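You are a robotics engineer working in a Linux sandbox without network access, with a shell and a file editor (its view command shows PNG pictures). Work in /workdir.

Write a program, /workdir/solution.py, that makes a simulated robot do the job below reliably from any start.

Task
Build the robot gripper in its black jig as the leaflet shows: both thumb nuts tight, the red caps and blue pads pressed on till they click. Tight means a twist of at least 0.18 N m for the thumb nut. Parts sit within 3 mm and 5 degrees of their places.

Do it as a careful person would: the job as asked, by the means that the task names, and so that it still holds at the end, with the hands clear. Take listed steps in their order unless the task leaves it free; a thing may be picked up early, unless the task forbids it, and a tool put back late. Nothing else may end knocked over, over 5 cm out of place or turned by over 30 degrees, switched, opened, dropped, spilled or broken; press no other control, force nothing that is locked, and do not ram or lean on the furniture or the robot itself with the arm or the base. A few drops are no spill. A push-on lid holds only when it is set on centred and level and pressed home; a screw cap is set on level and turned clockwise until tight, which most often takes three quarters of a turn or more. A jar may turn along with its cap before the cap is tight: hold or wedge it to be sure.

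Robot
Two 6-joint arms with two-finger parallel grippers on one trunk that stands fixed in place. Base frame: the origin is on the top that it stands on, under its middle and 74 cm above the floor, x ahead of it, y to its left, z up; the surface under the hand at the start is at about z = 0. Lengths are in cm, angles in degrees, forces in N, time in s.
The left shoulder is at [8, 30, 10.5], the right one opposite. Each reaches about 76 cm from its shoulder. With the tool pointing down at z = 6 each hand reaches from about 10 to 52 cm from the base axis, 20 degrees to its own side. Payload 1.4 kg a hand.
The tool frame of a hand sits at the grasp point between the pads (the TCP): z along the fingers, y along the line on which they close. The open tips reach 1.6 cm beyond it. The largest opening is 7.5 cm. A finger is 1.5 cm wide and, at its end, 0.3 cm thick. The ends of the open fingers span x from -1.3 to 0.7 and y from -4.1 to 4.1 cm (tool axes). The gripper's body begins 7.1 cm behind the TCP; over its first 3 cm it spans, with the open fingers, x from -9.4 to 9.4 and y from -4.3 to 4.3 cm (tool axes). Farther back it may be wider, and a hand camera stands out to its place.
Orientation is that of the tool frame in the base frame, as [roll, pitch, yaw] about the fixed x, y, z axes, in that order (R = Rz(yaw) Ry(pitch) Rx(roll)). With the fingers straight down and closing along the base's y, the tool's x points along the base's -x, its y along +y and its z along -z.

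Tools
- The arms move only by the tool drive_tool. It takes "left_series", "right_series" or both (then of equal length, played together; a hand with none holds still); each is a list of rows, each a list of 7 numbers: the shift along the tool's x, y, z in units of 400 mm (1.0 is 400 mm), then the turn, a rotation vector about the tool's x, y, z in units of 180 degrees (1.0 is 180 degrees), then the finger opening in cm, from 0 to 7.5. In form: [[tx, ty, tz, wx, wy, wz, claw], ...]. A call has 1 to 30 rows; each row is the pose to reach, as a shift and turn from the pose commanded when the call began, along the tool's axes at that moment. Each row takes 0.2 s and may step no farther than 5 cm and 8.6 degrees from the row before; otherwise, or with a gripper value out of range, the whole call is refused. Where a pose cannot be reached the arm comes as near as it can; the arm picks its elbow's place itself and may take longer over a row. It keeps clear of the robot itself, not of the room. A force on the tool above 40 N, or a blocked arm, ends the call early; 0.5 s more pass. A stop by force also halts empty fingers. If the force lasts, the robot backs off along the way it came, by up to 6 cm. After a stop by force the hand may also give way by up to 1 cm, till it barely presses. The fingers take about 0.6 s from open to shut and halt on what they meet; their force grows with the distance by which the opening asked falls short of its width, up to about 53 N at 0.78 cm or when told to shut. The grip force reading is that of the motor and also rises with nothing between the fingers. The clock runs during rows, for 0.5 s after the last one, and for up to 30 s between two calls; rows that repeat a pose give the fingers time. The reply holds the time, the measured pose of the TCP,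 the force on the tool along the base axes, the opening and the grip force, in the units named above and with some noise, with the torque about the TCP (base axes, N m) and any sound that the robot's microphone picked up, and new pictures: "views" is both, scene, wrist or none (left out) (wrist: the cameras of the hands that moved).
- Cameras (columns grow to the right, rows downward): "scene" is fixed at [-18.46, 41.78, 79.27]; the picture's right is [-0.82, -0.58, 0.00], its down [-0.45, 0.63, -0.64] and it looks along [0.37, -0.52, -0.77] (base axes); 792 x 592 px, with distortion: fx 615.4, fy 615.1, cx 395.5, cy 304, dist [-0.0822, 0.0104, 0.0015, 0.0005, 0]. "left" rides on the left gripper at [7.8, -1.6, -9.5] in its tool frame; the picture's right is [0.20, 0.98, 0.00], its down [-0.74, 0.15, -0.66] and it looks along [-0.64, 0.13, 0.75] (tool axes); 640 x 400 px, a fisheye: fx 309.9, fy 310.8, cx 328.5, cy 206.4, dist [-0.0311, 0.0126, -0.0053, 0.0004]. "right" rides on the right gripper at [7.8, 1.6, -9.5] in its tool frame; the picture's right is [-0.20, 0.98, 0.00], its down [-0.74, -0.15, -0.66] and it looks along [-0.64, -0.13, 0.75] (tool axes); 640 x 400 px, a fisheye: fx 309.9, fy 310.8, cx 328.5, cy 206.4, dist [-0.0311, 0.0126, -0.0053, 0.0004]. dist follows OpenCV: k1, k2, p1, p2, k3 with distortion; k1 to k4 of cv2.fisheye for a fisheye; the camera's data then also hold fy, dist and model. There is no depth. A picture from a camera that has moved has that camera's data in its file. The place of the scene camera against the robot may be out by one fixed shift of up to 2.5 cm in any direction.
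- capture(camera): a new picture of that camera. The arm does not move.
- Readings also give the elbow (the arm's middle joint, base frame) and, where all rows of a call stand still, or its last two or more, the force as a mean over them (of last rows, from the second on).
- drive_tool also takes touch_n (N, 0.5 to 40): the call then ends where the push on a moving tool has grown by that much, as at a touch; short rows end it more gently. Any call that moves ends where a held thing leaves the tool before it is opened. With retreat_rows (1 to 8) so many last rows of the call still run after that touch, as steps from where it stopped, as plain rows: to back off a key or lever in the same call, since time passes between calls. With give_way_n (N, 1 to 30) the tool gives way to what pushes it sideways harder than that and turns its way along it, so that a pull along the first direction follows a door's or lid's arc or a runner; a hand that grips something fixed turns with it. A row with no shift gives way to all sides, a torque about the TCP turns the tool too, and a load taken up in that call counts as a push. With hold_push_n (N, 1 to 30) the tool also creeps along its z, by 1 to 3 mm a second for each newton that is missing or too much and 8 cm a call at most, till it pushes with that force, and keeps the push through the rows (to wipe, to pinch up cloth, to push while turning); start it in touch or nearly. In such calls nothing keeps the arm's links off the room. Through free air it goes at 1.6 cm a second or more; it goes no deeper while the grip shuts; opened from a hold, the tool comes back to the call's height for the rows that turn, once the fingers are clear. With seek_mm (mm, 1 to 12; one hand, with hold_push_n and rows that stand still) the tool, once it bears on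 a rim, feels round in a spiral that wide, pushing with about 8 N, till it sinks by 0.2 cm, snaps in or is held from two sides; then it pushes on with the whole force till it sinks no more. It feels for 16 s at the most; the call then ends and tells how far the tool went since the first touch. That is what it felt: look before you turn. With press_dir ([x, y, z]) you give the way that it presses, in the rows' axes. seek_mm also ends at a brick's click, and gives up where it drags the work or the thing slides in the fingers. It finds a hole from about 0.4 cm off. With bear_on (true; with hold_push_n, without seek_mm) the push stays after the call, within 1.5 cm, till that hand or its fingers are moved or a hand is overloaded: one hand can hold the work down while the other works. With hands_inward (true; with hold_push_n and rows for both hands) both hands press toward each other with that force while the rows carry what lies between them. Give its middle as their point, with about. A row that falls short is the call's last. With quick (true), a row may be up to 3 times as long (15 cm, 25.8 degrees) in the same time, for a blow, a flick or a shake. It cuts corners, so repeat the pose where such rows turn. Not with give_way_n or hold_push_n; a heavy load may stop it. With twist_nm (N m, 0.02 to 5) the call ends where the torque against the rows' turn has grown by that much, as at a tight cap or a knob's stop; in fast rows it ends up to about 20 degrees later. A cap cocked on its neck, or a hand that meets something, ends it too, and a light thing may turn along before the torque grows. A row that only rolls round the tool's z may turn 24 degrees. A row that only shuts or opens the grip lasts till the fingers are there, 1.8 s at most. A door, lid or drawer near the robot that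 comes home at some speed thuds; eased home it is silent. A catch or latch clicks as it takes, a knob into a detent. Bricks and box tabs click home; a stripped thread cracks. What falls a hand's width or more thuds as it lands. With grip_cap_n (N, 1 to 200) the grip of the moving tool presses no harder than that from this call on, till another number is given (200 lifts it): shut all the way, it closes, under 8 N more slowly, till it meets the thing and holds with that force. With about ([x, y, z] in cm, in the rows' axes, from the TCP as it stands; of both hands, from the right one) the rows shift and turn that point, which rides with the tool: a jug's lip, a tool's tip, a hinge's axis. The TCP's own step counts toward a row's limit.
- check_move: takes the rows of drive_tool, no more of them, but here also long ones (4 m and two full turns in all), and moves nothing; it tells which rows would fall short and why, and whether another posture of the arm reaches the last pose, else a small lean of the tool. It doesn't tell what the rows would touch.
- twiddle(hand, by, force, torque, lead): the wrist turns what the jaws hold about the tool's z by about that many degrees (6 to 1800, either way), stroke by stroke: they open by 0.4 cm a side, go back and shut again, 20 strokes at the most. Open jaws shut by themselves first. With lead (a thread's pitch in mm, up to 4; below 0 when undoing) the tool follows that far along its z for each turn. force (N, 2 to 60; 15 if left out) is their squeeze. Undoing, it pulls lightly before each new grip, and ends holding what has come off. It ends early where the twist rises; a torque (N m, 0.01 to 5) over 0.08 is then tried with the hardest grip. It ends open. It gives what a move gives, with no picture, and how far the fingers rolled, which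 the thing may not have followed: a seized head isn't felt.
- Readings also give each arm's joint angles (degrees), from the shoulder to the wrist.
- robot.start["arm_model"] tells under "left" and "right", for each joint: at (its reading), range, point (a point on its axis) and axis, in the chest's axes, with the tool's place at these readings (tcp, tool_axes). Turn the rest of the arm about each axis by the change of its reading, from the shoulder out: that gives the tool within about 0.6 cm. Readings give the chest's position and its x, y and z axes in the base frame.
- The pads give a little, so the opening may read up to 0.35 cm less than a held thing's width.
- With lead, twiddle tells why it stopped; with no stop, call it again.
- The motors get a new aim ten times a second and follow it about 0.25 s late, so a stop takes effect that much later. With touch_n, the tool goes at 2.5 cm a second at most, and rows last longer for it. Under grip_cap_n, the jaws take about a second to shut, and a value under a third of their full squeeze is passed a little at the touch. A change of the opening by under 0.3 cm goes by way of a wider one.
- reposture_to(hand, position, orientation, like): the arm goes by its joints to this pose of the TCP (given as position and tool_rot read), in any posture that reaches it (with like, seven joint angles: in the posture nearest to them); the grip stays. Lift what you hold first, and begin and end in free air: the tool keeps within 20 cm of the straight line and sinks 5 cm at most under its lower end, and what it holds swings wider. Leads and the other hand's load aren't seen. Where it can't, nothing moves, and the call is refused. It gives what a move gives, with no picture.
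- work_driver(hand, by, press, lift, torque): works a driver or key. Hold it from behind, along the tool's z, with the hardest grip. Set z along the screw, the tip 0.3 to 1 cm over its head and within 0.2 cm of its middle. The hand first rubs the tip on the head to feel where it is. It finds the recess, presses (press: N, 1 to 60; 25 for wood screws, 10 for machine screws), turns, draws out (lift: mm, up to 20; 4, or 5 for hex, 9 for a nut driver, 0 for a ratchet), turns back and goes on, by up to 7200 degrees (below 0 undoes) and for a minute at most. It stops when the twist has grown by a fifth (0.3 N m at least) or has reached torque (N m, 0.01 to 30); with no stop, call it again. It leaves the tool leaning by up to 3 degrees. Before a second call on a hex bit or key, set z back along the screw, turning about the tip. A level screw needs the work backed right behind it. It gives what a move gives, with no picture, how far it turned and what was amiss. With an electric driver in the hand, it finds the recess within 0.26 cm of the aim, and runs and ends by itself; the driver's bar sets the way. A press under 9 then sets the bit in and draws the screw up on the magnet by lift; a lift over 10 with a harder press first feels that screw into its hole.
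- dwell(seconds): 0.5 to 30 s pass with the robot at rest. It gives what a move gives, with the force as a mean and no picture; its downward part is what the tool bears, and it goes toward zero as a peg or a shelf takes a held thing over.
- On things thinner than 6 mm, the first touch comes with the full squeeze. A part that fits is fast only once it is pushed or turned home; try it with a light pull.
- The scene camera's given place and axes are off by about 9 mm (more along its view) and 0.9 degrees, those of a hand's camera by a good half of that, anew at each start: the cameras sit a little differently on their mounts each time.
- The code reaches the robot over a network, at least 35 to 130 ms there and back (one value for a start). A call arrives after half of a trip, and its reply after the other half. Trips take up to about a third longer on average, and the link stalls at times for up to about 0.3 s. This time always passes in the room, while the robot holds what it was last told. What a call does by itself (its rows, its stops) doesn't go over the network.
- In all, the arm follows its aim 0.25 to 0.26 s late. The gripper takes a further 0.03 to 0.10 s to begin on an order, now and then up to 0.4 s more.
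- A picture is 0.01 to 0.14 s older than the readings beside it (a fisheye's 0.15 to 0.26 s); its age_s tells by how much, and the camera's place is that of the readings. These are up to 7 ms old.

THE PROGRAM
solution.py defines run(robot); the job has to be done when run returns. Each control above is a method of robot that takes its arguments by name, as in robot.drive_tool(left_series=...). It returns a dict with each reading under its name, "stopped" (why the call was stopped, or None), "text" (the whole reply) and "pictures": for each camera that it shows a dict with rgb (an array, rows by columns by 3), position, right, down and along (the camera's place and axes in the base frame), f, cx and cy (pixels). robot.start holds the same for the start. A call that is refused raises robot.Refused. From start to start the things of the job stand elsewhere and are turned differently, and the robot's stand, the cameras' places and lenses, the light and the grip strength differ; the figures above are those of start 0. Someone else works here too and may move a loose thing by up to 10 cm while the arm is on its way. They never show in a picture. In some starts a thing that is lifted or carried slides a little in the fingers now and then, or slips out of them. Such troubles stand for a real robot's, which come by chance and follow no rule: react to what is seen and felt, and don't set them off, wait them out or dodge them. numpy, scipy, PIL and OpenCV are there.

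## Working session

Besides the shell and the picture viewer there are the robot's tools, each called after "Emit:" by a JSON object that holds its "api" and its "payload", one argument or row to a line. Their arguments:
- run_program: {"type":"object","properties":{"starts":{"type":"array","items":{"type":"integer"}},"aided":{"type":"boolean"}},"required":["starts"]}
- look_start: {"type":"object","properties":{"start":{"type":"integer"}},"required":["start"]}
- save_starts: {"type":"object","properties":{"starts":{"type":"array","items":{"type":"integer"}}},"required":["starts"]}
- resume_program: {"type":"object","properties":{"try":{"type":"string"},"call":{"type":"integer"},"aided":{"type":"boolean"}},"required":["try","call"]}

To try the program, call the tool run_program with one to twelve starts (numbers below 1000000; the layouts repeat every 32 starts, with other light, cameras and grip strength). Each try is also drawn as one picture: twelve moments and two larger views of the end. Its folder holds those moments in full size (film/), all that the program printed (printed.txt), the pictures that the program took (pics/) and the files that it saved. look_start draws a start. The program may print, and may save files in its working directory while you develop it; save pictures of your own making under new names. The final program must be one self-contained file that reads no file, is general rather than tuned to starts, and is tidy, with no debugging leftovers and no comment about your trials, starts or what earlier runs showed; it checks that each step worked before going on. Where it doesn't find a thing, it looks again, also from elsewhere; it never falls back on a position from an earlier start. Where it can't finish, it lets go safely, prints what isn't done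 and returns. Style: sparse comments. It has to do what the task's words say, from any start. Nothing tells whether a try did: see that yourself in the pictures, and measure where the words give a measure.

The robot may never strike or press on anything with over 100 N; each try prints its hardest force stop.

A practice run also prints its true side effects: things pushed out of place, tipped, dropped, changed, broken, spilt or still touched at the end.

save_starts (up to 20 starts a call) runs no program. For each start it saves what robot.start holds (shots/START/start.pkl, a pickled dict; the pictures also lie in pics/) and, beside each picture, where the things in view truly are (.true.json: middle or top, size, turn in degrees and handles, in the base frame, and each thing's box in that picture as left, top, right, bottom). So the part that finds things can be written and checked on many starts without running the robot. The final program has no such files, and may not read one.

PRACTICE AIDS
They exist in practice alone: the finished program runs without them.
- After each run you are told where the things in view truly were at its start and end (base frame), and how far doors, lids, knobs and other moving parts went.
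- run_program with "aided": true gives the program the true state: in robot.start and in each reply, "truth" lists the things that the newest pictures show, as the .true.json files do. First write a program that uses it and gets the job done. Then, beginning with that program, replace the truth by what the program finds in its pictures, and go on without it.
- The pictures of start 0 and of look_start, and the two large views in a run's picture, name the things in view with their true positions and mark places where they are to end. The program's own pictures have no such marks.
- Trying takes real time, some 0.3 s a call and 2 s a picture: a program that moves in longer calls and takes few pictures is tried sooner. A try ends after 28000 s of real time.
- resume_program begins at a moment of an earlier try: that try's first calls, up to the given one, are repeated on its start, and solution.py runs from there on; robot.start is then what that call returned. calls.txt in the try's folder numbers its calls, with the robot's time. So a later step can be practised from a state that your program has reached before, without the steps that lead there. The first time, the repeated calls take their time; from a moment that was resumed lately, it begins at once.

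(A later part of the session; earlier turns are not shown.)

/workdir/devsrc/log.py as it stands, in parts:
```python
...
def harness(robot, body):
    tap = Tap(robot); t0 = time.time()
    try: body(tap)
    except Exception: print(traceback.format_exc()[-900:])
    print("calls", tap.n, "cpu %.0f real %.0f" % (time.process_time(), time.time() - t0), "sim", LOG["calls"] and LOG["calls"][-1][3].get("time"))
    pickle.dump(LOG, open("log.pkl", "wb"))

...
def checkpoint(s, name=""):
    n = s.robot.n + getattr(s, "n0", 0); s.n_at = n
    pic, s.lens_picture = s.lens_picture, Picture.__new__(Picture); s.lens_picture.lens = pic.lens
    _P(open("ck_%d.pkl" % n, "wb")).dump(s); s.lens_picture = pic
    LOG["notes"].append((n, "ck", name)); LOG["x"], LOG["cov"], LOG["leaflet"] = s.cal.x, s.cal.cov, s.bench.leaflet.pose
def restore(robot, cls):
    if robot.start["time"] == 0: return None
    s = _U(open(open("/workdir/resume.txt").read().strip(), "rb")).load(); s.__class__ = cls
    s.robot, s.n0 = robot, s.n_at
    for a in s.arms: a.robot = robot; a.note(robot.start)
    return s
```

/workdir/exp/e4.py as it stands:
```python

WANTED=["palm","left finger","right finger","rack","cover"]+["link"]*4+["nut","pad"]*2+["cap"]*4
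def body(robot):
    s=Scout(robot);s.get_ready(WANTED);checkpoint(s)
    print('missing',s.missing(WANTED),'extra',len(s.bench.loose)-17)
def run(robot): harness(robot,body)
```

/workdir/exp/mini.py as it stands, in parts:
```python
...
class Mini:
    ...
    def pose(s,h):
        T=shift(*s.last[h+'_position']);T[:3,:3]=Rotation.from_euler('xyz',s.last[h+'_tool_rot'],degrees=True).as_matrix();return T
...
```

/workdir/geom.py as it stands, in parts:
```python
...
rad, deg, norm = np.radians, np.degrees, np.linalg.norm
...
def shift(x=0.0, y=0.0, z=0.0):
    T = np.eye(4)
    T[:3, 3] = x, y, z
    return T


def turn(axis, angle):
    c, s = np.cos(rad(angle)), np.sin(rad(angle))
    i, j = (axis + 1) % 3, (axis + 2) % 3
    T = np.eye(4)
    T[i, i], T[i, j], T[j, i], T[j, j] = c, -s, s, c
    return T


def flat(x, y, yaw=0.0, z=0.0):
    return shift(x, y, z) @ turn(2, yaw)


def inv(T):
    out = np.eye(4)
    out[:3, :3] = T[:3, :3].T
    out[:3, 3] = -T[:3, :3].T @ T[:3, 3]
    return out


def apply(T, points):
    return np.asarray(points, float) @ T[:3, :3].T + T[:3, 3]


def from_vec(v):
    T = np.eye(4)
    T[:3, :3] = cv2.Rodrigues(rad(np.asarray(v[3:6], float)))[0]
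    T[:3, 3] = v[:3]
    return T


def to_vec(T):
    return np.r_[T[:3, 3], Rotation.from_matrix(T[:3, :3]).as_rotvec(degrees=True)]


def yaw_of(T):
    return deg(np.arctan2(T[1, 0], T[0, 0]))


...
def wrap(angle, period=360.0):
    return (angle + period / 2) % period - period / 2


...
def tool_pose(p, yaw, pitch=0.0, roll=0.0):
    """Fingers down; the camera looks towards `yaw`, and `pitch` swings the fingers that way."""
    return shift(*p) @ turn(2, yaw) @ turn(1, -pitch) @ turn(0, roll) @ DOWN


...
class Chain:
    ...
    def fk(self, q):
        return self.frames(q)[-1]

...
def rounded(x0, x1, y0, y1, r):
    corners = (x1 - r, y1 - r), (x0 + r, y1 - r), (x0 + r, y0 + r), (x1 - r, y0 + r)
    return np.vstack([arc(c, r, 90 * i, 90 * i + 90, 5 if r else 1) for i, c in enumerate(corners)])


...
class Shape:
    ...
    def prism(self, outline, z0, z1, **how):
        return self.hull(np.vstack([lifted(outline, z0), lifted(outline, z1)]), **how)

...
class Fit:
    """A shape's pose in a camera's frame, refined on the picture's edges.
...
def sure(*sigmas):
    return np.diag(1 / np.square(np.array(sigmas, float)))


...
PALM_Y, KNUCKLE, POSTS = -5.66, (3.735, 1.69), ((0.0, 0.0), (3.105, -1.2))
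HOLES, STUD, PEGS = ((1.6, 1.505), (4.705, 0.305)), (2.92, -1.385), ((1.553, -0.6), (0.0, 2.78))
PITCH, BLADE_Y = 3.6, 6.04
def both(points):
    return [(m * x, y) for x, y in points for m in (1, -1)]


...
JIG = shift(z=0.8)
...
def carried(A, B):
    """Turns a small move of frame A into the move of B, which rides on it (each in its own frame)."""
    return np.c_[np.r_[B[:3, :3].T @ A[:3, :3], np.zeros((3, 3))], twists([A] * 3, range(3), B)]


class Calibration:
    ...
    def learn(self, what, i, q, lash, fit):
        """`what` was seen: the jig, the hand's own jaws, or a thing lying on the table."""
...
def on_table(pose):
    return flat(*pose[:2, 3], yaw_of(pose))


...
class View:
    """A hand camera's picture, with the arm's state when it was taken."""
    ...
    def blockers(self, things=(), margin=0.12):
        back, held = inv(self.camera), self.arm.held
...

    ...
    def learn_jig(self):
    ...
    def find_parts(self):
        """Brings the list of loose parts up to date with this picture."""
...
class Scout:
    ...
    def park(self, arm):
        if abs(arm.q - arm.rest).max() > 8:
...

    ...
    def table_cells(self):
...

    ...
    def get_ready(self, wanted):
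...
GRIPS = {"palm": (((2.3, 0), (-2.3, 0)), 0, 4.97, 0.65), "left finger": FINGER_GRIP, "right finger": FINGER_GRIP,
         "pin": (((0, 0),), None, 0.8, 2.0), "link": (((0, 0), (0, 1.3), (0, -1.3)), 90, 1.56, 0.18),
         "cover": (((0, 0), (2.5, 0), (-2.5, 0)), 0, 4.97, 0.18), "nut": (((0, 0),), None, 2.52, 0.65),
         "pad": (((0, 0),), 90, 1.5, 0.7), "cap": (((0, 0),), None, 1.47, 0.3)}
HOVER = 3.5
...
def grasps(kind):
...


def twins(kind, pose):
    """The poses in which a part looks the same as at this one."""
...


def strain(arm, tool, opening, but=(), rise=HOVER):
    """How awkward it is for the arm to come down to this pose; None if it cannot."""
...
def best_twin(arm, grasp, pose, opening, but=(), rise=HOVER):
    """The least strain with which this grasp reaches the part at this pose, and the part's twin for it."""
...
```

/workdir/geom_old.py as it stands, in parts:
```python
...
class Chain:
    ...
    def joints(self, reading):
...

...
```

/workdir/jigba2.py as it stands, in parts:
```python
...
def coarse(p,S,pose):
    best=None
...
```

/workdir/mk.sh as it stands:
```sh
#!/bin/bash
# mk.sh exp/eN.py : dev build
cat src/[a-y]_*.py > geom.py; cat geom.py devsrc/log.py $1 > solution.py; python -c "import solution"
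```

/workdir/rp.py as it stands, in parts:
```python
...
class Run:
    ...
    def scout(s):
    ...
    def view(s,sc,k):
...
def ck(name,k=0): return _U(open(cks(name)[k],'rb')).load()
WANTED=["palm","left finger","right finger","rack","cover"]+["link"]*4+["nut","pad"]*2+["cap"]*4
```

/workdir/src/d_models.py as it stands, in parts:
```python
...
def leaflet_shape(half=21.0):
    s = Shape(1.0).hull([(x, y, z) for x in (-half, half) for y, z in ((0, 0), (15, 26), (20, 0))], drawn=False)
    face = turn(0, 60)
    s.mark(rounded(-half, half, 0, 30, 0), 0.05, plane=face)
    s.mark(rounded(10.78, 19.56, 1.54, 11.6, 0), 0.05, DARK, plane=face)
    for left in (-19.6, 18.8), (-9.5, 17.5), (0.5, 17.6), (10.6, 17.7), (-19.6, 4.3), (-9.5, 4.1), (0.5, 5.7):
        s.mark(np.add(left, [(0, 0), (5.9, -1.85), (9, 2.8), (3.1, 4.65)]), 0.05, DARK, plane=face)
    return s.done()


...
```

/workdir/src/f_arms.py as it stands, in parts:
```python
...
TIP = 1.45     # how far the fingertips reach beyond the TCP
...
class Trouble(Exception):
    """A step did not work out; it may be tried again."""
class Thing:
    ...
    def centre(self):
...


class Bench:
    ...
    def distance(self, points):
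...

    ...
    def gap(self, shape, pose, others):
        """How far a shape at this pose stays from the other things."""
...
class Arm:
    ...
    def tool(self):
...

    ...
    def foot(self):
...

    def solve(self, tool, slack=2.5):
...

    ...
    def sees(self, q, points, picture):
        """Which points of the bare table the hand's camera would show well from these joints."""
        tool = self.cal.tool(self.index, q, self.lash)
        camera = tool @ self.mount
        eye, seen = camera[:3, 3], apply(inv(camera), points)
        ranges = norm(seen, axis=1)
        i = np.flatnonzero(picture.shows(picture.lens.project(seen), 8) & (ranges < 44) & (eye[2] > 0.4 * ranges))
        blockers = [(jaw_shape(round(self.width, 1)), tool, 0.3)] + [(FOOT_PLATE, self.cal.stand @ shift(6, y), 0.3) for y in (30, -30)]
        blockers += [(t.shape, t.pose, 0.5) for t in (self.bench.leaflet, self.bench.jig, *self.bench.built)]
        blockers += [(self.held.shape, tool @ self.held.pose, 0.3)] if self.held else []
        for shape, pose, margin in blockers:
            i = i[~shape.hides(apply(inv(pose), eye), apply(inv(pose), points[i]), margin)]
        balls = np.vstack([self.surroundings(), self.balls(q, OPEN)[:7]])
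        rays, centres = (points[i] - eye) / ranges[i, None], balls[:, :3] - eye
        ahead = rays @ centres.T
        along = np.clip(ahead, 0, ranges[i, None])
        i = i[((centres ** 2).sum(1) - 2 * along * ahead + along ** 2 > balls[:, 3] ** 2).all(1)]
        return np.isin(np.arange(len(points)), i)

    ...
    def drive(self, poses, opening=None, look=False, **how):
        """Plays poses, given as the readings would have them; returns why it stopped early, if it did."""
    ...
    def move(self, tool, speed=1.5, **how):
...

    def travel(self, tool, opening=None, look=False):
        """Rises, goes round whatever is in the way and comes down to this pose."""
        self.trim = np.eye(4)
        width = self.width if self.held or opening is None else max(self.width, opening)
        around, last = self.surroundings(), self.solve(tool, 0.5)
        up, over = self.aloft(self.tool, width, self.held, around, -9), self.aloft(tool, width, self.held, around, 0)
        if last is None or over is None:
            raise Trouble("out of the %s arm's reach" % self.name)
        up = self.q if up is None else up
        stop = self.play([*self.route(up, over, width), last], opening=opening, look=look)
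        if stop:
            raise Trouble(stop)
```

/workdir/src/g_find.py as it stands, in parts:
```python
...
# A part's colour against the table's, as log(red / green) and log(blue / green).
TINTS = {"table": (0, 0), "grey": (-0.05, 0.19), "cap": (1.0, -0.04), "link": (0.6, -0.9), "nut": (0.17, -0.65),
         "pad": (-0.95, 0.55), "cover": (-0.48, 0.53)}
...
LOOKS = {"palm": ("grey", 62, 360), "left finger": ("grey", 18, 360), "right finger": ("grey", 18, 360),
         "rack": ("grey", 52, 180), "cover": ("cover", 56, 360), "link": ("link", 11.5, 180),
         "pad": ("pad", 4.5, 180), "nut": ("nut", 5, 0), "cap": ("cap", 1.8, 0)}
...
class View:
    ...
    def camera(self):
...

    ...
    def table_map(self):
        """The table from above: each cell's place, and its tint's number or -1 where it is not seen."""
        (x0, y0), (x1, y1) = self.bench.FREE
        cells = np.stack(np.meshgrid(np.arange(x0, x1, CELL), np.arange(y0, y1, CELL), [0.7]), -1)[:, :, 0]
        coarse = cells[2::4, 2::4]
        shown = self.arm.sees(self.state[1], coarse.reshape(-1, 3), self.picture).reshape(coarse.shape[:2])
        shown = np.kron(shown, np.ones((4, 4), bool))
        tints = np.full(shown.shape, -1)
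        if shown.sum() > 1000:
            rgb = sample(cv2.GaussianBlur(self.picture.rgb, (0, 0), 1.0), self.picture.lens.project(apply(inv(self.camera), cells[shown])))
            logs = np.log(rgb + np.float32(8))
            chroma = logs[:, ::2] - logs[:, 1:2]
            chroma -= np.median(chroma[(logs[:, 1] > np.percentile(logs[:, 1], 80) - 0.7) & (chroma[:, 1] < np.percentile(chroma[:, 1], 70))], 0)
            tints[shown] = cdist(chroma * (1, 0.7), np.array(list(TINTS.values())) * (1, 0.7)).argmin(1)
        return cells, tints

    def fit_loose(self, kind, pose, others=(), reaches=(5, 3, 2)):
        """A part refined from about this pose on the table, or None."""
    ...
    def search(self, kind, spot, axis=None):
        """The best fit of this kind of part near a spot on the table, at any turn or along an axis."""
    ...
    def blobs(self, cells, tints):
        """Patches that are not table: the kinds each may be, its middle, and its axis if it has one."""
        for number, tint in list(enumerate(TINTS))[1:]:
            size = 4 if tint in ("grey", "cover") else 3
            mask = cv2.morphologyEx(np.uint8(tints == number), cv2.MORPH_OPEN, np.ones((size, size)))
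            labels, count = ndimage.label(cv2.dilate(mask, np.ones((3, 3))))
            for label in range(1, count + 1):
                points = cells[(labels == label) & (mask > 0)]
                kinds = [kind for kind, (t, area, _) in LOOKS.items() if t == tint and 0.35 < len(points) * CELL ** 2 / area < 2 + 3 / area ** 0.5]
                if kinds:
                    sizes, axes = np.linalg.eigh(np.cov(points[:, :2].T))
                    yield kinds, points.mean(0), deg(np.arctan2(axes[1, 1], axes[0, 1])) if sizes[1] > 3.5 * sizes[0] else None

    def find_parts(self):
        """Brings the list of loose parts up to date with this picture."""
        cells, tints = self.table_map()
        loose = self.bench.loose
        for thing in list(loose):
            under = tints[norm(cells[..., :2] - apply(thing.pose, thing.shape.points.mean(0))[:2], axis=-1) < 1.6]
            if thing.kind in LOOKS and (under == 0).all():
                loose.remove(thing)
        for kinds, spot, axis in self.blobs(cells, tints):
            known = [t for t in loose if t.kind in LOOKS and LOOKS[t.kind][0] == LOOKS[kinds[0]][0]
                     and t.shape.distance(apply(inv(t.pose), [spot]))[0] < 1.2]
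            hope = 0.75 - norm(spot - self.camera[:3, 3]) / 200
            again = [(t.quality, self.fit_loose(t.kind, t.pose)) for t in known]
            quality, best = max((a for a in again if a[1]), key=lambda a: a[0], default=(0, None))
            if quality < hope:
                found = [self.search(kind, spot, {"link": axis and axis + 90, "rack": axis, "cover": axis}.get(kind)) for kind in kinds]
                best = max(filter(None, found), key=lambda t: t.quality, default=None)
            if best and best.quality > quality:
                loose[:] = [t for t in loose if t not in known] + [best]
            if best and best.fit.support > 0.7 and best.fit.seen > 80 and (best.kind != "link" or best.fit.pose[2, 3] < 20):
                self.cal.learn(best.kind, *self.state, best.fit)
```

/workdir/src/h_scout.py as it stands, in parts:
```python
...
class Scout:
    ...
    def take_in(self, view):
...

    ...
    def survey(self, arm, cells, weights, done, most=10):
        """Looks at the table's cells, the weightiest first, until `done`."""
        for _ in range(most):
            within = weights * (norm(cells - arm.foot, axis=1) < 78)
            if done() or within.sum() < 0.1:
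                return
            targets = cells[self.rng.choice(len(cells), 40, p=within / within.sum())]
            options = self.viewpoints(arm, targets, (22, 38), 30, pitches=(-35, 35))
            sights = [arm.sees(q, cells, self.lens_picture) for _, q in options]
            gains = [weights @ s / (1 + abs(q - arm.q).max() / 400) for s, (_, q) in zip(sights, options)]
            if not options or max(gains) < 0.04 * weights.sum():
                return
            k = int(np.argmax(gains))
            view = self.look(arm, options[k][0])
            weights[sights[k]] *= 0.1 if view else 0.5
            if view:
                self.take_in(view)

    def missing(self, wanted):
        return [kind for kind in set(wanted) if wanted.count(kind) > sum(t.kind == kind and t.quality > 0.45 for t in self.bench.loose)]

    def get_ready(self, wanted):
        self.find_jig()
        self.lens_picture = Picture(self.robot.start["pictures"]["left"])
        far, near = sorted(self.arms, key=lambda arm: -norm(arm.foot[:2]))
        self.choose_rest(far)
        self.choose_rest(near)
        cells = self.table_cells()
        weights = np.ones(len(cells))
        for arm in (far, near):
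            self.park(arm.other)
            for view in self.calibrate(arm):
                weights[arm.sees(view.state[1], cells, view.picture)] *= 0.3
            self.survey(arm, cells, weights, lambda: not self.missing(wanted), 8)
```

View /workdir/v/a.png

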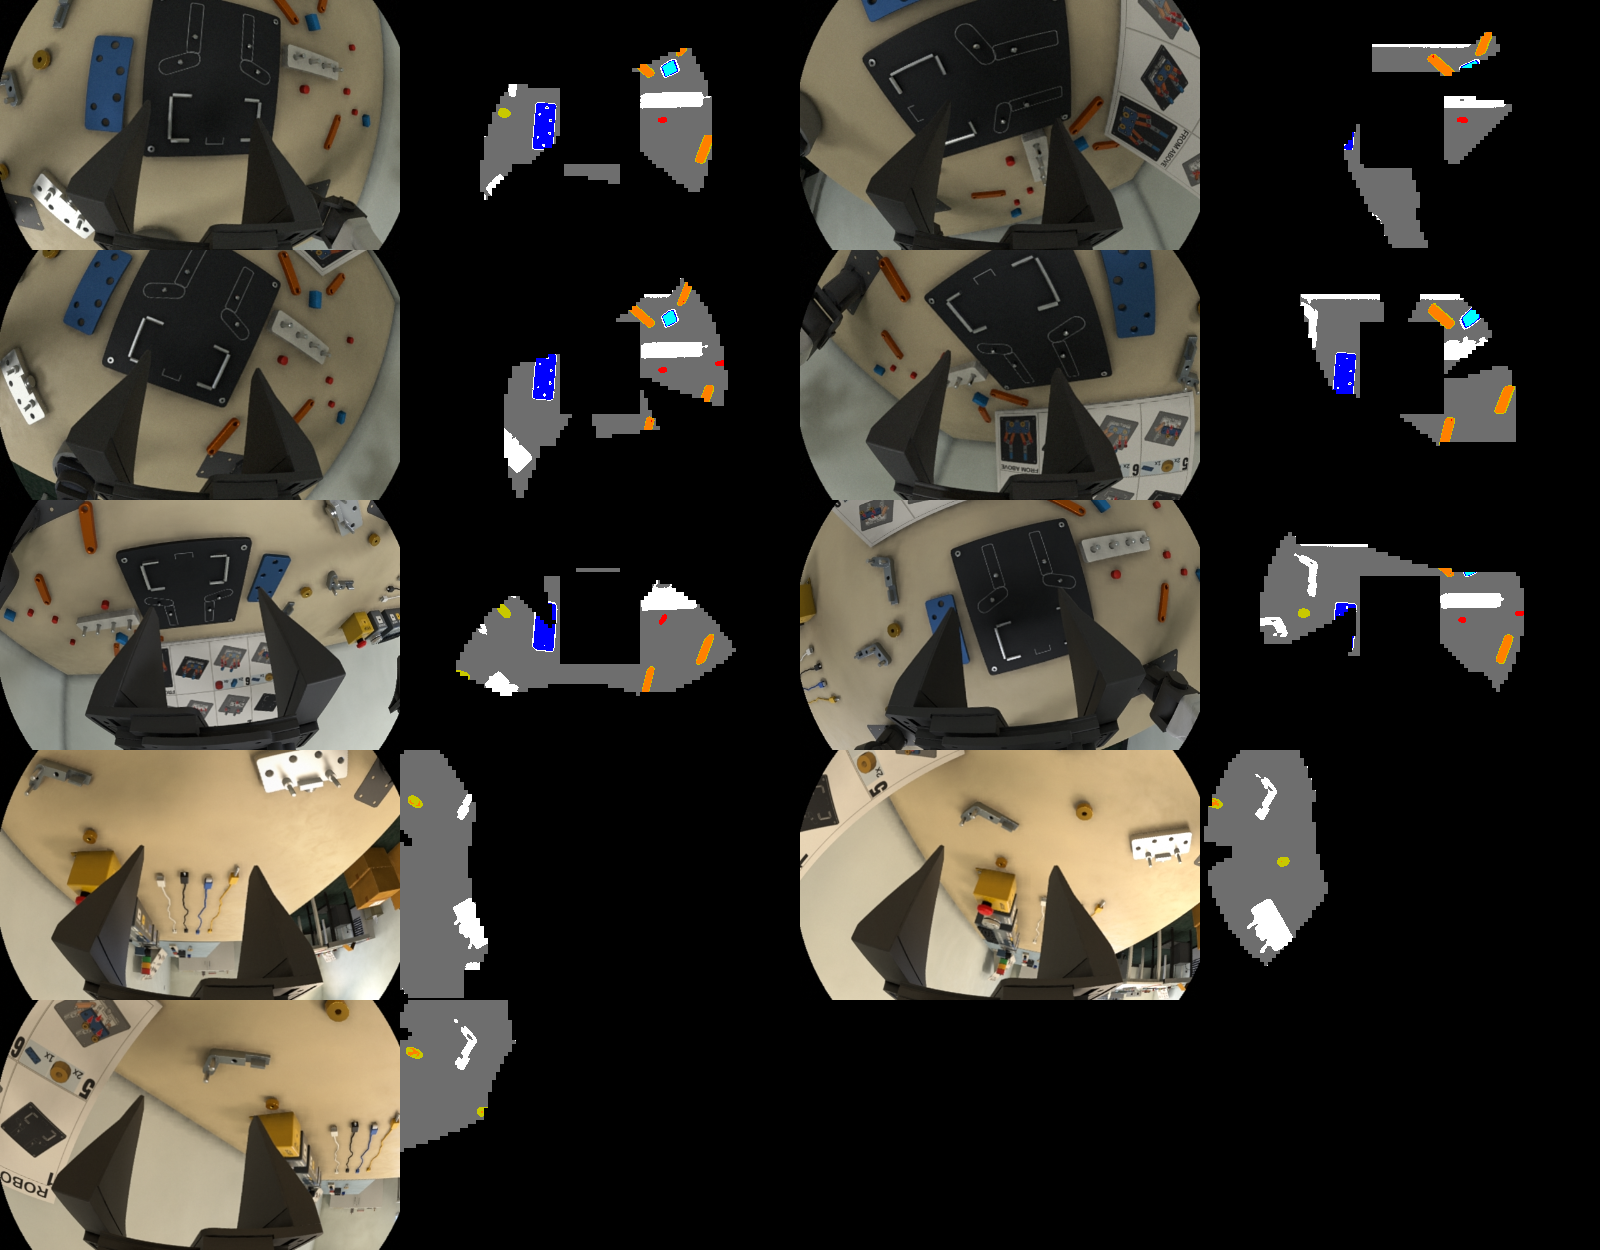

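```bash
cd /workdir; python - <<'E'
s=open('src/g_find.py').read()
s=s.replace('"grey": (-0.05, 0.19)','"grey": (-0.04, 0.15)')
s=s.replace('''            mask = cv2.morphologyEx(np.uint8(tints == number), cv2.MORPH_OPEN, np.ones((size, size)))
''','''            mask = cv2.morphologyEx(np.uint8(tints == number), cv2.MORPH_CLOSE, np.ones((3, 3)))
            mask = cv2.morphologyEx(mask, cv2.MORPH_OPEN, np.ones((3, 3)))
''').replace('''            size = 4 if tint in ("grey", "cover") else 3
''','')
s=s.replace("shown = self.arm.sees(self.state[1], coarse.reshape(-1, 3), self.picture).reshape(coarse.shape[:2])\n        shown = np.kron(shown, np.ones((4, 4), bool))",
"shown = self.arm.sees(self.state[1], coarse.reshape(-1, 3), self.picture).reshape(coarse.shape[:2])\n        shown = np.kron(shown, np.ones((4, 4))) > 0")
a=s.index('        for kinds, spot, axis in self.blobs(cells, tints):')
s=s[:a]+'''        for kinds, spot, axis in self.blobs(cells, tints):
            best = max((t for t in loose if t.kind in kinds and norm(t.centre - spot) < 1 + t.shape.radius / 3),
                       key=lambda t: t.quality, default=None)
            if best and best.quality > 0.75 - norm(spot - self.camera[:3, 3]) / 200:
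                best = self.fit_loose(best.kind, best.pose)
            else:
                best = None
            if best is None:
                found = [self.search(kind, spot, {"link": axis and axis + 90, "rack": axis, "cover": axis}.get(kind)) for kind in kinds]
                best = max(filter(None, found), key=lambda t: t.quality, default=None)
            if best and best.quality > 0.4:
                self.note(best)

    def note(self, thing):
        """Enters a part in the list, unless a better sighting claims its place and is not belied here."""
        rivals = [t for t in self.bench.loose if t.kind in LOOKS and norm(t.centre - thing.centre) < 9
                  and (norm(t.centre - thing.centre) < 1 or self.bench.gap(thing.shape, thing.pose, [t]) < -0.2)]
        if thing.fit.support > 0.7 and thing.fit.seen > 80 and thing.quality > 0.55:
            self.cal.learn(thing.kind, *self.state, thing.fit)
        for rival in rivals:
            if rival.quality > thing.quality and (thing.quality < 0.55 or self.fit_loose(rival.kind, rival.pose)):
                return
        self.bench.loose[:] = [t for t in self.bench.loose if t not in rivals] + [thing]
'''
open('src/g_find.py','w').write(s)
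s=open('src/f_arms.py').read()
s=s.replace('"""Which points of the bare table the hand\'s camera would show well from these joints."""','"""How clearly, from 0 to 1, the hand\'s camera would show points of the table from these joints."""')
s=s.replace("blockers += [(t.shape, t.pose, 0.5) for t in (self.bench.leaflet, self.bench.jig, *self.bench.built)]",
"blockers += [(t.shape, t.pose, 0.3 + (t.kind == \"leaflet\")) for t in (self.bench.leaflet, self.bench.jig, *self.bench.built)]")
s=s.replace("        return np.isin(np.arange(len(points)), i)","        return np.isin(np.arange(len(points)), i) * np.clip(45 * eye[2] / ranges ** 2 - 0.2, 0.1, 0.93)")
open('src/f_arms.py','w').write(s)
s=open('src/h_scout.py').read()
s=s.replace("weights[sights[k]] *= 0.1 if view else 0.5","weights *= 1 - sights[k] * (1 if view else 0.5)")
s=s.replace("weights[arm.sees(view.state[1], cells, view.picture)] *= 0.3","weights *= 1 - 0.8 * arm.sees(view.state[1], cells, view.picture)")
s=s.replace("t.quality > 0.45 for","t.quality > 0.52 for")
s=s.replace('''            within = weights * (norm(cells - arm.foot, axis=1) < 78)
''','''            urge = weights.copy()
            for thing in self.bench.loose:
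                urge[norm(cells - thing.centre, axis=1) < 3] *= 1 + 30 * (thing.quality <= 0.52)
            within = urge * (norm(cells - arm.foot, axis=1) < 78)
''').replace("gains = [weights @ s /","gains = [urge @ s /").replace("max(gains) < 0.04 * weights.sum()","max(gains) < 0.04 * urge.sum()").replace("(22, 38), 30","(20, 38), 30")
open('src/h_scout.py','w').write(s)
E
./mk.sh exp/e4.py; cat > t_det.py <<'E'
from rp import *
for name in sys.argv[1:]:
    R=Run(name); sc=R.scout(); t0=time.time(); sc.bench.leaflet=ck(name).bench.leaflet
    for k in range(len(R.log['views'])):
        v=R.view(sc,k); sc.take_in(v)
    s=sc;bad={t.kind for t in s.bench.loose if t.quality<.53}|{k for k in WANTED if WANTED.count(k)!=sum(t.kind==k for t in s.bench.loose)}
    print(name,'%.0fs'%(time.time()-t0),bad,'; '.join('%s %.1f %.1f %.0f q%.2f'%(t.kind,*t.pose[:2,3],yaw_of(t.pose),t.quality) for t in sorted(s.bench.loose,key=lambda t:t.kind) if t.kind in bad))
    pickle.dump([(t.kind,t.pose,t.quality) for t in s.bench.loose],open(R.dir+'/redet.pkl','wb'))
E
export OMP_NUM_THREADS=1 OPENBLAS_NUM_THREADS=1; python t_det.py 009_start{0,2,5,7,10,11} >/tmp/p1 & python t_det.py 009_start{15,19,20,24,30,31} > /tmp/p2; wait; cat /tmp/p1 /tmp/p2
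```

```text
009_start0 18s set() 
009_start2 24s {'pad'} pad 16.3 -18.6 104 q0.68; pad 27.6 10.1 40 q0.51
009_start5 18s {'right finger'} right finger -34.3 25.9 -134 q0.51
009_start7 20s {'palm', 'left finger', 'pad'} left finger -37.5 20.1 -11 q0.51; pad 6.9 13.6 33 q0.72; palm -21.3 -26.2 169 q0.50
009_start10 18s set() 
009_start11 21s set() 
009_start15 16s set() 
009_start19 26s set() 
009_start20 25s set() 
009_start24 26s set() 
009_start30 24s set() 
009_start31 22s set() 
```

```bash
cd /workdir; python - <<'E'
s=open('src/d_models.py').read()
s=s.replace('''    face = turn(0, 60)
''','''    s.prism(rounded(-half, half, -1, 0, 0), 0, 0.8, drawn=False)
    face = turn(0, 60)
''')
open('src/d_models.py','w').write(s)
s=open('src/f_arms.py').read()
s=s.replace('0.3 + (t.kind == "leaflet"))','0.5)')
open('src/f_arms.py','w').write(s)
E
cat > exp/e5.py <<'E'
def body(robot):
    s=restore(robot,Scout); a=s.arms[1]
    def st(tag,stop=None):
        r=a.reply; print(tag,stop and stop[:60],'tip %.2f'%(a.tool[2,3]-TIP),a.tool[:2,3],'F',r['right_contact_force'],r.get('right_mean force'),'t %.1f'%r['time'])
    for spot,yaw in (((-2,-16),150),((36,5),60)):
        T=lambda z:tool_pose((*spot,TIP+z),yaw)
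        a.travel(T(3),3); st('arr')
        for tn in (2,4,8):
            a.move(T(1.2)); st('up')
            st('touch%d'%tn,a.move(T(-.7),speed=.2,touch_n=tn))
        a.move(T(1.2)); a.move(T(.5)); st('.5'); base=a.reading
        for k in range(5):
            a.drive([shift(z=-.25)@a.reading]*3); st('step')
        a.move(T(1.5)); a.move(T(.6)); st('.6')
        st('push5',a.drive([a.reading]*10,hold_push_n=5)); print(a.reply['text'][-200:] if 'push' in a.reply['text'] else '')
        a.drive([a.reading]*3);st('hold')
        a.move(T(2)); st('up')
        rng=np.random.default_rng(0)
        for k in range(4):
            G=shift(*rng.uniform(-.4,.4,3))@T(2); es=[]
            for i in range(4):
                q=a.solve(G); dq=np.array([.5,.5,-.8,1,1,1.4])
                if k%2: a.drive([a.chain.fk(q+dq*f) for f in (1,1,-.7,-.7,.45,.45,-.25,-.25,.1,0,0)])
                else: a.drive([a.chain.fk(q)]*2)
                es.append(to_vec(inv(G)@a.tool))
            print('dither' if k%2 else 'plain',*[e[:3]*10 for e in es],es[-1][3:])
def run(robot): harness(robot,body)
E
./mk.sh exp/e5.py; ls runs/009_start0/ck*; ls /workdir/runs/009_start0/ck* > resume.txt; tail -2 runs/009_start0/calls.txt
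```

```text
runs/009_start0/ck_35.pkl
34 145.3 s drive_tool
35 148.2 s drive_tool
```

Emit:
{"api": "resume_program", "payload": {
  "try": "009_start0",
  "call": 35
}}

```text
start 0: the program ran to its end; ended at 260 s after 70 calls; force stops 0; side effects: none; picture: runs/010_start0/film.png
truly, at the start (base frame, cm): gripper palm middle [9.4, 13.1, 2.1], turned 44.0 degrees; left gripper finger middle [26.4, 23.7, 1.7], turned 3.0 degrees; right gripper finger middle [39.2, 14.1, 1.7], turned 82.0 degrees; pivot pin middle [32.9, -21.0, 2.1], turned -89.0 degrees; finger link middle [41.7, -19.3, 0.5], turned -41.0 degrees; pivot pin middle [32.9, -24.6, 2.1], turned -89.0 degrees; finger link middle [48.0, -30.5, 0.5], turned 68.0 degrees; pivot pin middle [33.0, -28.2, 2.1], turned -89.0 degrees; finger link middle [12.6, -20.8, 0.5], turned -104.0 degrees; pivot pin middle [33.0, -31.8, 2.1], turned -89.0 degrees; finger link middle [20.8, -35.2, 0.5], turned -111.0 degrees; palm cover middle [26.6, 5.0, 0.4], turned 176.0 degrees; finger pad middle [24.0, -51.0, 1.0], turned -54.0 degrees; pin cap middle [25.7, -43.9, 0.7], turned -43.0 degrees; pin cap middle [29.8, -38.9, 0.7], turned 17.0 degrees; thumb nut middle [29.9, 14.8, 0.8], turned 170.0 degrees
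truly, at the end (base frame, cm): gripper palm middle [9.4, 13.1, 2.1], turned 44.0 degrees; left gripper finger middle [26.4, 23.7, 1.7], turned 3.0 degrees; right gripper finger middle [39.2, 14.1, 1.7], turned 82.0 degrees; pivot pin middle [32.9, -21.0, 2.1], turned -89.0 degrees; finger link middle [41.7, -19.3, 0.5], turned -41.0 degrees; pivot pin middle [32.9, -24.6, 2.1], turned -89.0 degrees; finger link middle [48.0, -30.5, 0.5], turned 68.0 degrees; pivot pin middle [33.0, -28.2, 2.1], turned -89.0 degrees; finger link middle [12.6, -20.8, 0.5], turned -104.0 degrees; pivot pin middle [33.0, -31.8, 2.1], turned -89.0 degrees; finger link middle [20.8, -35.2, 0.5], turned -111.0 degrees; palm cover middle [26.6, 5.0, 0.4], turned 176.0 degrees; finger pad middle [24.0, -51.0, 1.0], turned -54.0 degrees; pin cap middle [25.7, -43.9, 0.7], turned -43.0 degrees; pin cap middle [29.8, -38.9, 0.7], turned 17.0 degrees; thumb nut middle [29.9, 14.8, 0.8], turned 170.0 degrees
2] t 167.1
.6 None tip 0.81 [ -2.26 -15.98] F [0.8, 2.6, 0.9] None t 168.9
push5 None tip -0.03 [ -2.28 -16.  ] F [0.8, -0.2, 5.5] [0.43, 0.2, 5.02] t 171.5

hold None tip -0.03 [ -2.28 -16.  ] F [0.4, 0.3, 6.3] [0.81, 0.55, 5.94] t 172.6
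up None tip 1.14 [ -1.79 -16.12] F [-0.7, 0.2, -0.3] None t 173.6
plain [-0.28 -0.12 -0.07] [-0.32 -0.29 -0.41] [-0.05  0.2  -0.42] [-0.77  0.38 -0.21] [ 0.03 -0.21  0.1 ]
dither [-0.14  0.19 -0.06] [0.31 0.16 0.32] [ 0.24 -0.03 -0.2 ] [0.27 0.48 0.73] [-0.09  0.09  0.09]
plain [-0.22  1.13 -0.65] [0.22 0.32 0.34] [-0.56 -0.29  0.44] [ 0.39 -0.57 -0.21] [ 0.15 -0.09 -0.1 ]
dither [-0.92 -1.07 -1.26] [ 0.77 -1.08  0.48] [-0.43  0.66 -0.06] [0.42 0.33 1.02] [-0.01  0.11 -0.02]
arr None tip 3.53 [35.8   5.16] F [1.7, -0.5, 1.9] None t 207.4
up None tip 1.16 [36.01  5.1 ] F [0.4, -0.4, 1.4] None t 208.5
touch2 stopped in row 7 (right hand): the force on the tool changed tip 0.22 [35.97  4.9 ] F [-1.7, 0.4, 0.0] None t 210.5
up None tip 1.02 [36.03  4.91] F [-0.6, 0.9, -1.3] None t 211.2
touch4 stopped in row 5 (right hand): the force on the tool changed tip 0.71 [36.05  4.99] F [-2.6, -0.4, -0.8] None t 212.8
up None tip 1.03 [36.06  4.97] F [1.7, -1.1, -0.8] None t 213.6
touch8 None tip -0.00 [36.12  5.09] F [0.6, -0.3, 3.0] None t 216.1
.5 None tip 0.76 [36.14  5.13] F [-2.3, 1.5, 0.0] None t 217.7
step None tip 0.75 [36.14  5.16] F [0.3, 0.4, -0.1] [-1.4, 0.77, 0.58] t 218.8
step None tip 0.54 [36.23  5.29] F [-0.1, -0.9, 1.2] [0.12, -0.31, 0.79] t 219.9
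step None tip 0.32 [36.23  5.31] F [0.8, 0.5, 0.3] [-0.28, 0.2, 0.87] t 221.1
step None tip 0.06 [36.24  5.37] F [0.3, -0.6, 0.3] [-0.2, -0.46, 0.66] t 222.3
step None tip 0.02 [36.25  5.39] F [-0.2, -1.3, 2.6] [0.71, -0.68, 3.86] t 223.4
.6 None tip 0.83 [36.02  5.03] F [-1.0, -0.3, -1.0] None t 225.1
push5 None tip -0.01 [36.03  5.19] F [0.3, -1.6, 6.0] [0.35, -0.73, 4.14] t 227.7

hold None tip -0.01 [36.03  5.19] F [0.1, -0.8, 4.4] [0.54, -1.15, 5.1] t 228.8
up None tip 0.84 [35.88  4.85] F [-3.9, 3.0, -2.4] None t 229.8
plain [-0.04  1.51  0.41] [-1.09  0.79 -2.09] [-0.62  0.21 -1.28] [1.64 0.42 0.81] [-0.06  0.21 -0.03]
dither [-0.26 -1.89  0.15] [-0.02 -0.76 -0.53] [-0.67  0.48 -0.2 ] [-0.08  0.65  0.66] [-0.07 -0.14 -0.08]
plain [-0.04  1.58 -1.58] [-0.45 -0.05  0.96] [-0.36 -0.17  0.96] [ 0.62 -0.15  0.51] [ 0.01  0.11 -0.02]
dither [ 0.58 -0.78 -1.76] [ 0.56 -0.32  0.15] [-0.68 -0.35  0.09] [-0.27 -0.15  0.24] [-0.06  0.05  0.01]
calls 70 cpu 1 real 42 sim 259.7
```

```bash
cd /workdir; head -22 runs/010_start0/printed.txt; tail -3 runs/010_start0/calls.txt; ls runs/010_start0/
```

```text
arr None tip 3.38 [ -2.2  -16.36] F [0.3, 0.5, 1.7] None t 151.6
up None tip 1.15 [ -1.93 -15.91] F [0.4, -0.3, 1.5] None t 152.6
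touch2 stopped in row 5 (right hand): the force on the tool changed tip 0.48 [ -2.  -15.9] F [0.8, 2.2, 0.5] None t 154.1
up None tip 0.99 [ -1.74 -15.87] F [1.0, -0.1, -0.9] None t 154.9
touch4 stopped in row 4 (right hand): the force on the tool changed tip 0.88 [ -2.02 -15.81] F [0.3, 1.2, 0.4] None t 156.3
up None tip 1.04 [ -1.84 -15.96] F [-0.5, -0.3, -0.1] None t 157.1
touch8 stopped in row 10 (right hand): the force on the tool change tip -0.01 [ -2.04 -15.95] F [0.2, 0.3, 0.9] None t 159.8
.5 None tip 0.76 [ -2.17 -15.99] F [-2.3, -2.1, -1.2] None t 161.3
step None tip 0.71 [ -2.28 -15.96] F [-0.1, 0.5, 0.8] [0.04, -0.18, 0.62] t 162.5
step None tip 0.45 [ -2.3  -15.94] F [-0.1, -0.3, 0.8] [-0.05, 0.78, 1.18] t 163.6
step None tip 0.18 [ -2.27 -15.95] F [0.0, 0.7, 0.4] [-0.09, 0.18, 1.22] t 164.8
step None tip -0.01 [ -2.3  -15.97] F [1.4, -0.8, 2.4] [0.2, 0.12, 2.12] t 165.9
step None tip -0.02 [ -2.31 -15.96] F [-0.5, 0.2, 3.6] [-0.03, -0.05, 4.2] t 167.1
.6 None tip 0.81 [ -2.26 -15.98] F [0.8, 2.6, 0.9] None t 168.9
push5 None tip -0.03 [ -2.28 -16.  ] F [0.8, -0.2, 5.5] [0.43, 0.2, 5.02] t 171.5

hold None tip -0.03 [ -2.28 -16.  ] F [0.4, 0.3, 6.3] [0.81, 0.55, 5.94] t 172.6
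up None tip 1.14 [ -1.79 -16.12] F [-0.7, 0.2, -0.3] None t 173.6
plain [-0.28 -0.12 -0.07] [-0.32 -0.29 -0.41] [-0.05  0.2  -0.42] [-0.77  0.38 -0.21] [ 0.03 -0.21  0.1 ]
dither [-0.14  0.19 -0.06] [0.31 0.16 0.32] [ 0.24 -0.03 -0.2 ] [0.27 0.48 0.73] [-0.09  0.09  0.09]
plain [-0.22  1.13 -0.65] [0.22 0.32 0.34] [-0.56 -0.29  0.44] [ 0.39 -0.57 -0.21] [ 0.15 -0.09 -0.1 ]
dither [-0.92 -1.07 -1.26] [ 0.77 -1.08  0.48] [-0.43  0.66 -0.06] [0.42 0.33 1.02] [-0.01  0.11 -0.02]
103 254.2 s drive_tool
104 256.9 s drive_tool
105 259.7 s drive_tool
calls.txt
film
film.png
log.pkl
pics
printed.txt
solution.py
```

```bash
cd /workdir
python - <<'E'
s=open('src/f_arms.py').read()
s=s.replace('''    def travel(self''','''    def settle(self, tool, within=0.05, tries=6):
        """Nudges the soft arm until it stands at this pose; height matters least."""
        for _ in range(tries):
            now = self.tool
            off, askew = now[:3, 3] - tool[:3, 3], norm(to_vec(inv(tool) @ now)[3:])
            if norm(off[:2]) < within and abs(off[2]) < 0.15 and askew < 10 * within:
                return True
            self.move(tool)
        return False

    def press(self, force, rows=5, **how):
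        """Sinks straight down until it bears on something with this force."""
        return self.drive([self.reading] * rows, hold_push_n=force, press_dir=[*map(float, -self.tool[2, :3])], **how)

    def rise(self, height, **how):
        return self.drive([shift(z=height * t) @ self.reading for t in np.linspace(0, 1, int(abs(height)) + 2)[1:]], **how)

    def grip(self, opening):
        return self.drive([self.reading] * 2, opening)

    def travel(self''')
open('src/f_arms.py','w').write(s)
E
cat > src/j_build.py <<'E'


# ---------------------------------------------------------------- handling parts

GIVE = 0.09    # how far the arm yields to each newton


def nearest_twin(kind, pose, like):
    if GRIPS[kind][1] is None:
        return pose @ turn(2, yaw_of(like) - yaw_of(pose))
    return min(twins(kind, pose), key=lambda twin: abs(wrap(yaw_of(twin) - yaw_of(like))))


def lowest_tip(arm):
    return apply(arm.tool, [(x, y * arm.width, TIP) for x in (-0.6, 0.6) for y in (-0.5, 0.5)])[:, 2].min()


class Handler(Scout):
    """Fetches parts, by way of a free spot on the table where no single grasp will do."""

    def stock(self, kind):
        return [t for t in self.bench.loose if t.kind == kind]

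    def direct_ways(self, things, seat):
        """Ways to carry one of these things straight to its seat: cost, arm, grasp and thing."""
        ways = []
        for grasp in grasps(things[0].kind):
            if ways and min(ways)[0] < grasp.cost + 1.5 or grasp.kind == "nut" and grasp.pitch:
                continue
            for arm in self.arms:
                put = best_twin(arm, grasp, seat, grasp.free)
                for thing in things if put else ():
                    pick = best_twin(arm, grasp, thing.pose, grasp.wide, [thing])
                    if pick:
                        resting = abs(arm.q - arm.rest).max() < 8
                        ways.append((pick[0] + 2 * put[0] + grasp.cost + resting / 2, len(ways), arm, grasp, thing))
        return sorted(ways)

    def sight(self, arm, thing):
        """Finds a thing anew under the hovering hand, and trims the arm to the table there."""
        view = View(arm)
        view.find_parts()
        if thing.kind == "pin":
            return self.sight_pin(view, thing)
        spot = apply(thing.pose, thing.shape.points.mean(0))
        kinds = ("left finger", "right finger") if "finger" in thing.kind else (thing.kind,)
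        seen = max(filter(None, (view.search(kind, spot) for kind in kinds)), key=lambda t: t.quality, default=None)
        self.bench.loose[:] = [t for t in self.bench.loose if t is not thing]
        if seen is None or seen.quality < 0.5:
            raise Trouble("the %s is not where it was" % thing.kind)
        seen.quality += 1
        view.note(seen)
        seen.quality -= 1
        if seen.kind != thing.kind:
            raise Trouble("that was the other finger")
        arm.trim = seen.pose @ inv(view.camera @ seen.fit.pose)
        return seen

    def sight_pin(self, view, pin):
        rack = self.stock("rack")[0]
        seen = view.fit_loose("rack", rack.pose, self.stock("pin"))
        print("rack", seen and seen.quality)
        seen.pose = seen.pose
        view.arm.trim = seen.pose @ inv(view.camera @ seen.fit.pose)
        pose = inv(view.arm.trim @ view.camera) @ pin.pose
        fit = Fit(view.picture, pin.shape, pose, sure(0.1, 0.1, 0.03, 1, 1, 0.1), view.blockers([seen], -0.02), (5, 3))
        print("pin", fit.support, fit.seen, to_vec(inv(pose) @ fit.pose))
        pin.pose = flat(*(view.arm.trim @ view.camera @ fit.pose @ (0, 0, 2.4, 1))[:2], 0, pin.pose[2, 3])
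        return pin

    def pick(self, arm, grasp, thing):
        self.park(arm.other)
        pose = best_twin(arm, grasp, thing.pose, grasp.wide, [thing])[1]
        arm.travel(shift(z=HOVER) @ pose @ grasp.tool, grasp.wide, look=True)
        thing = self.sight(arm, thing)
        was, pose = pose, nearest_twin(thing.kind, thing.pose, pose)
        tool = pose @ grasp.tool
        if norm(to_vec(inv(was) @ pose) / (1, 1, 1, 8, 8, 8)) > 1.2 or strain(arm, tool, grasp.wide, [thing], 2) is None:
            raise Trouble("the %s has shifted" % thing.kind)
        arm.settle(shift(z=1.6) @ tool, 0.12)
        if thing.kind != "pin":
            arm.move(shift(z=0.5 - GRIPS[thing.kind][3]) @ tool)
            arm.press(3)
            print(" touch %.2f" % lowest_tip(arm), end="")
            if abs(lowest_tip(arm)) > 0.55:
                arm.rise(HOVER)
                raise Trouble("a fingertip landed on something")
            arm.trim = shift(z=-lowest_tip(arm)) @ arm.trim
            arm.rise(3 * GIVE + 0.1)
        arm.settle(tool, 0.1, 4)
        before = arm.tool
        arm.grip(0)
        print(" width %.2f" % arm.width, "off", to_vec(inv(tool) @ before), "shut", to_vec(inv(before) @ arm.tool)[:3])
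        if not -0.45 < arm.width - grasp.width < 0.2:
            arm.grip(grasp.wide)
            arm.rise(HOVER)
            raise Trouble("the jaws missed the %s" % thing.kind)
        slip = to_vec(inv(tool) @ before)
        arm.held = Thing(thing.kind, inv(grasp.tool @ from_vec(slip * (1, 0, 1, 0, 1, 0))))
        self.bench.loose.remove(thing)
        arm.rise(2.5)

    def feel_held(self, view):
        """Refines the held part's pose in the hand."""
        arm, held = view.arm, view.arm.held
        seen = inv(arm.mount) @ held.pose
        slack = carried(np.eye(4), held.pose)
        prior = np.linalg.inv(slack @ np.diag(np.square([0.15, 0.04, 0.12, 0.6, 2.0, 0.6])) @ slack.T)
        fit = Fit(view.picture, held.shape, seen, prior, view.blockers()[:1], (8, 5, 3, 2))
        print(" held %.2f %.0f" % (fit.support, fit.seen), to_vec(arm.mount @ fit.pose @ inv(held.pose)), end="")
        held.pose = arm.mount @ fit.pose

    def put_down(self, arm, grasp, pose):
        held = arm.held
        arm.travel(shift(z=2) @ pose @ inv(held.pose))
        arm.move(shift(z=0.6) @ pose @ inv(held.pose))
        arm.press(3)
        arm.rise(2 * GIVE)
        self.bench.loose.append(Thing(held.kind, on_table(arm.tool @ held.pose), 0.55))
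        self.let_go(arm, grasp.wide)

    def let_go(self, arm, opening, look=False):
        arm.held = None
        arm.grip(opening)
        arm.rise(HOVER + 0.3, look=look)

    def relay(self, things, seat):
        """Moves one of these things to a spot from which it can be carried straight to its seat."""
        kind = things[0].kind
        picks = [(pick[0] + grasp.cost, n, m, arm, grasp, thing) for n, grasp in enumerate(grasps(kind)) for m, arm in enumerate(self.arms)
                 for thing in things for pick in [best_twin(arm, grasp, thing.pose, grasp.wide, [thing])] if pick]
        cells = self.table_cells()
        for *_, arm, grasp, thing in sorted(picks, key=lambda p: p[0])[:6]:
            others = [t for t in self.bench.loose if t is not thing] + [self.bench.jig]
            free = np.min([t.shape.distance(apply(inv(t.pose), cells)) for t in others] + [self.bench.distance(cells) - 6], 0)
            best = None
            spots = cells[free > min(thing.shape.radius, 4.5) + 1.5]
            order = np.argsort(abs(norm(spots[:, None, :2] - [a.foot[:2] for a in self.arms], axis=2) - 28).max(1) + self.rng.uniform(0, 12, len(spots)))
            for spot in spots[order][:60]:
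                pose = flat(*spot[:2], self.rng.uniform(0, 360)) @ shift(*-thing.shape.centre[:2])
                put = self.bench.gap(thing.shape, pose, others) > 1.5 and best_twin(arm, grasp, pose, grasp.wide, [thing])
                ways = put and self.direct_ways([Thing(kind, pose)], seat)
                if ways and (best is None or put[0] + ways[0][0] < best[0]):
                    best = put[0] + ways[0][0], put[1]
                if best and best[0] < 5:
                    break
            if best:
                self.pick(arm, grasp, thing)
                return self.put_down(arm, grasp, best[1])
        raise Trouble("the %s cannot be reached" % kind)

    def fetch(self, kind, seat):
        ways = self.direct_ways(self.stock(kind), seat)
        if not ways:
            self.relay(self.stock(kind), seat)
            ways = self.direct_ways(self.stock(kind), seat)
        _, _, arm, grasp, thing = ways[0]
        print(kind, arm.name, grasp.pitch, end="")
        self.pick(arm, grasp, thing)
        return arm, grasp


# ---------------------------------------------------------------- the job

# How far above its seat a part first meets what it goes onto.
ENTRY = {"palm": 0.6, "left finger": 0.85, "right finger": 0.85, "pin": 1.0, "link": 2.3, "cover": 1.65,
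         "nut": 0.85, "pad": 1.3, "cap": 0.9}
STEPS = ([("palm", 0), ("left finger", 0), ("right finger", 0)] + [(kind, n) for kind, count in
         (("pin", 4), ("link", 4), ("cover", 1), ("nut", 2), ("pad", 2), ("cap", 4)) for n in range(count)])


class Builder(Handler):
    def part(self, kind):
        return next(t for t in self.bench.built if t.kind == kind)

    def post(self, n):
        finger = self.part(("right finger", "left finger")[n % 2])
        return finger.pose @ shift(*both(POSTS)[n])

    def seat(self, kind, n):
        """Where the nth part of a kind belongs, given how the earlier ones lie."""
        if kind == "palm":
            return JIG @ shift(0, PALM_Y)
        if "finger" in kind:
            return JIG @ shift(*both([KNUCKLE])[kind == "left finger"])
        palm = self.part("palm").pose
        if kind == "link":
            a, b = apply(palm, (*both(HOLES)[n], 1.4)), self.post(n)[:3, 3]
            return flat(*(a + b)[:2] / 2, deg(np.arctan2(*(b - a)[1::-1])) - 90, a[2])
        return {"pin": lambda: palm @ shift(*both(HOLES)[n], 0.4), "cover": lambda: palm @ shift(z=2.45),
                "nut": lambda: palm @ shift(*both([STUD])[n], 3.25), "pad": lambda: self.post(n) @ shift(0, BLADE_Y, 0.55),
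                "cap": lambda: self.post(n) @ shift(z=2.4)}[kind]()

    def sight_jig(self, view):
        fit = view.learn_jig()
        print(" jig %.2f %.0f" % (fit.support, fit.seen) if fit else " nojig", end="")
        if fit:
            view.arm.trim = JIG @ inv(view.camera @ fit.pose)
            print(to_vec(view.arm.trim)[:3], end="")

    def refit(self, view, thing, mean=None, loose=1.0):
        back = inv(view.arm.trim @ view.camera)
        others = [t for t in self.bench.built if t is not thing]
        return Fit(view.picture, thing.shape, back @ thing.pose, sure(*loose * np.array([0.08, 0.08, 0.04, 0.3, 0.3, 0.8])),
                   view.blockers(others, 0.05), (6, 3, 2))

    def install(self, kind, n):
        arm, grasp = self.fetch(kind, self.seat(kind, n))
        held, entry = arm.held, ENTRY[kind]
        like = best_twin(arm, grasp, self.seat(kind, n), grasp.free)[1]
        arm.travel(shift(z=entry + 1.5) @ like @ inv(held.pose), look=True)
        view = View(arm)
        self.feel_held(view)
        self.sight_jig(view)
        seat = nearest_twin(kind, self.seat(kind, n), like)
        ok = arm.settle(shift(z=entry + 0.3) @ seat @ inv(held.pose), 0.04, 8)
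        rel = lambda: to_vec(inv(seat) @ arm.tool @ held.pose)
        print("\n  settle", ok, rel(), end="")
        stop = arm.press(5, 10)
        print(" press", rel(), stop, [l for l in arm.reply["text"].split("\n") if "sound" in l or "click" in l], end="")
        if rel()[2] > 0.25:
            stop = arm.press(10, 10, seek_mm=4)
            print("\n  seek", rel(), stop, arm.reply["text"].split("\n")[0], end="")
        arm.rise(4 * GIVE)
        thing = Thing(kind, seat)
        self.let_go(arm, grasp.free, look=True)
        view = View(arm)
        self.sight_jig(view)
        fit = self.refit(view, thing, loose=2)
        print(" check %.2f %.0f" % (fit.support, fit.seen), to_vec(inv(seat) @ arm.trim @ view.camera @ fit.pose))
        pose = arm.trim @ view.camera @ fit.pose
        thing.pose = flat(*pose[:2, 3], yaw_of(pose), seat[2, 3])
        self.bench.built.append(thing)
E
cat > exp/e6.py <<'E'
WANTED=["palm","left finger","right finger","rack","cover"]+["link"]*4+["nut","pad"]*2+["cap"]*4
UPTO=7
def body(robot):
    s=restore(robot,Builder)
    if s is None:
        s=Builder(robot);s.get_ready(WANTED);checkpoint(s)
    if not s.stock('pin') and len(s.bench.built)<4:
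        s.bench.loose+=[Thing('pin',s.stock('rack')[0].pose@shift((k-1.5)*PITCH,0,.4),1) for k in range(4)]
    for kind,n in STEPS[len(s.bench.built):UPTO]:
        s.install(kind,n);checkpoint(s,kind)
def run(robot): harness(robot,body)
E
./mk.sh exp/e6.py
```

```text
(no output)
```

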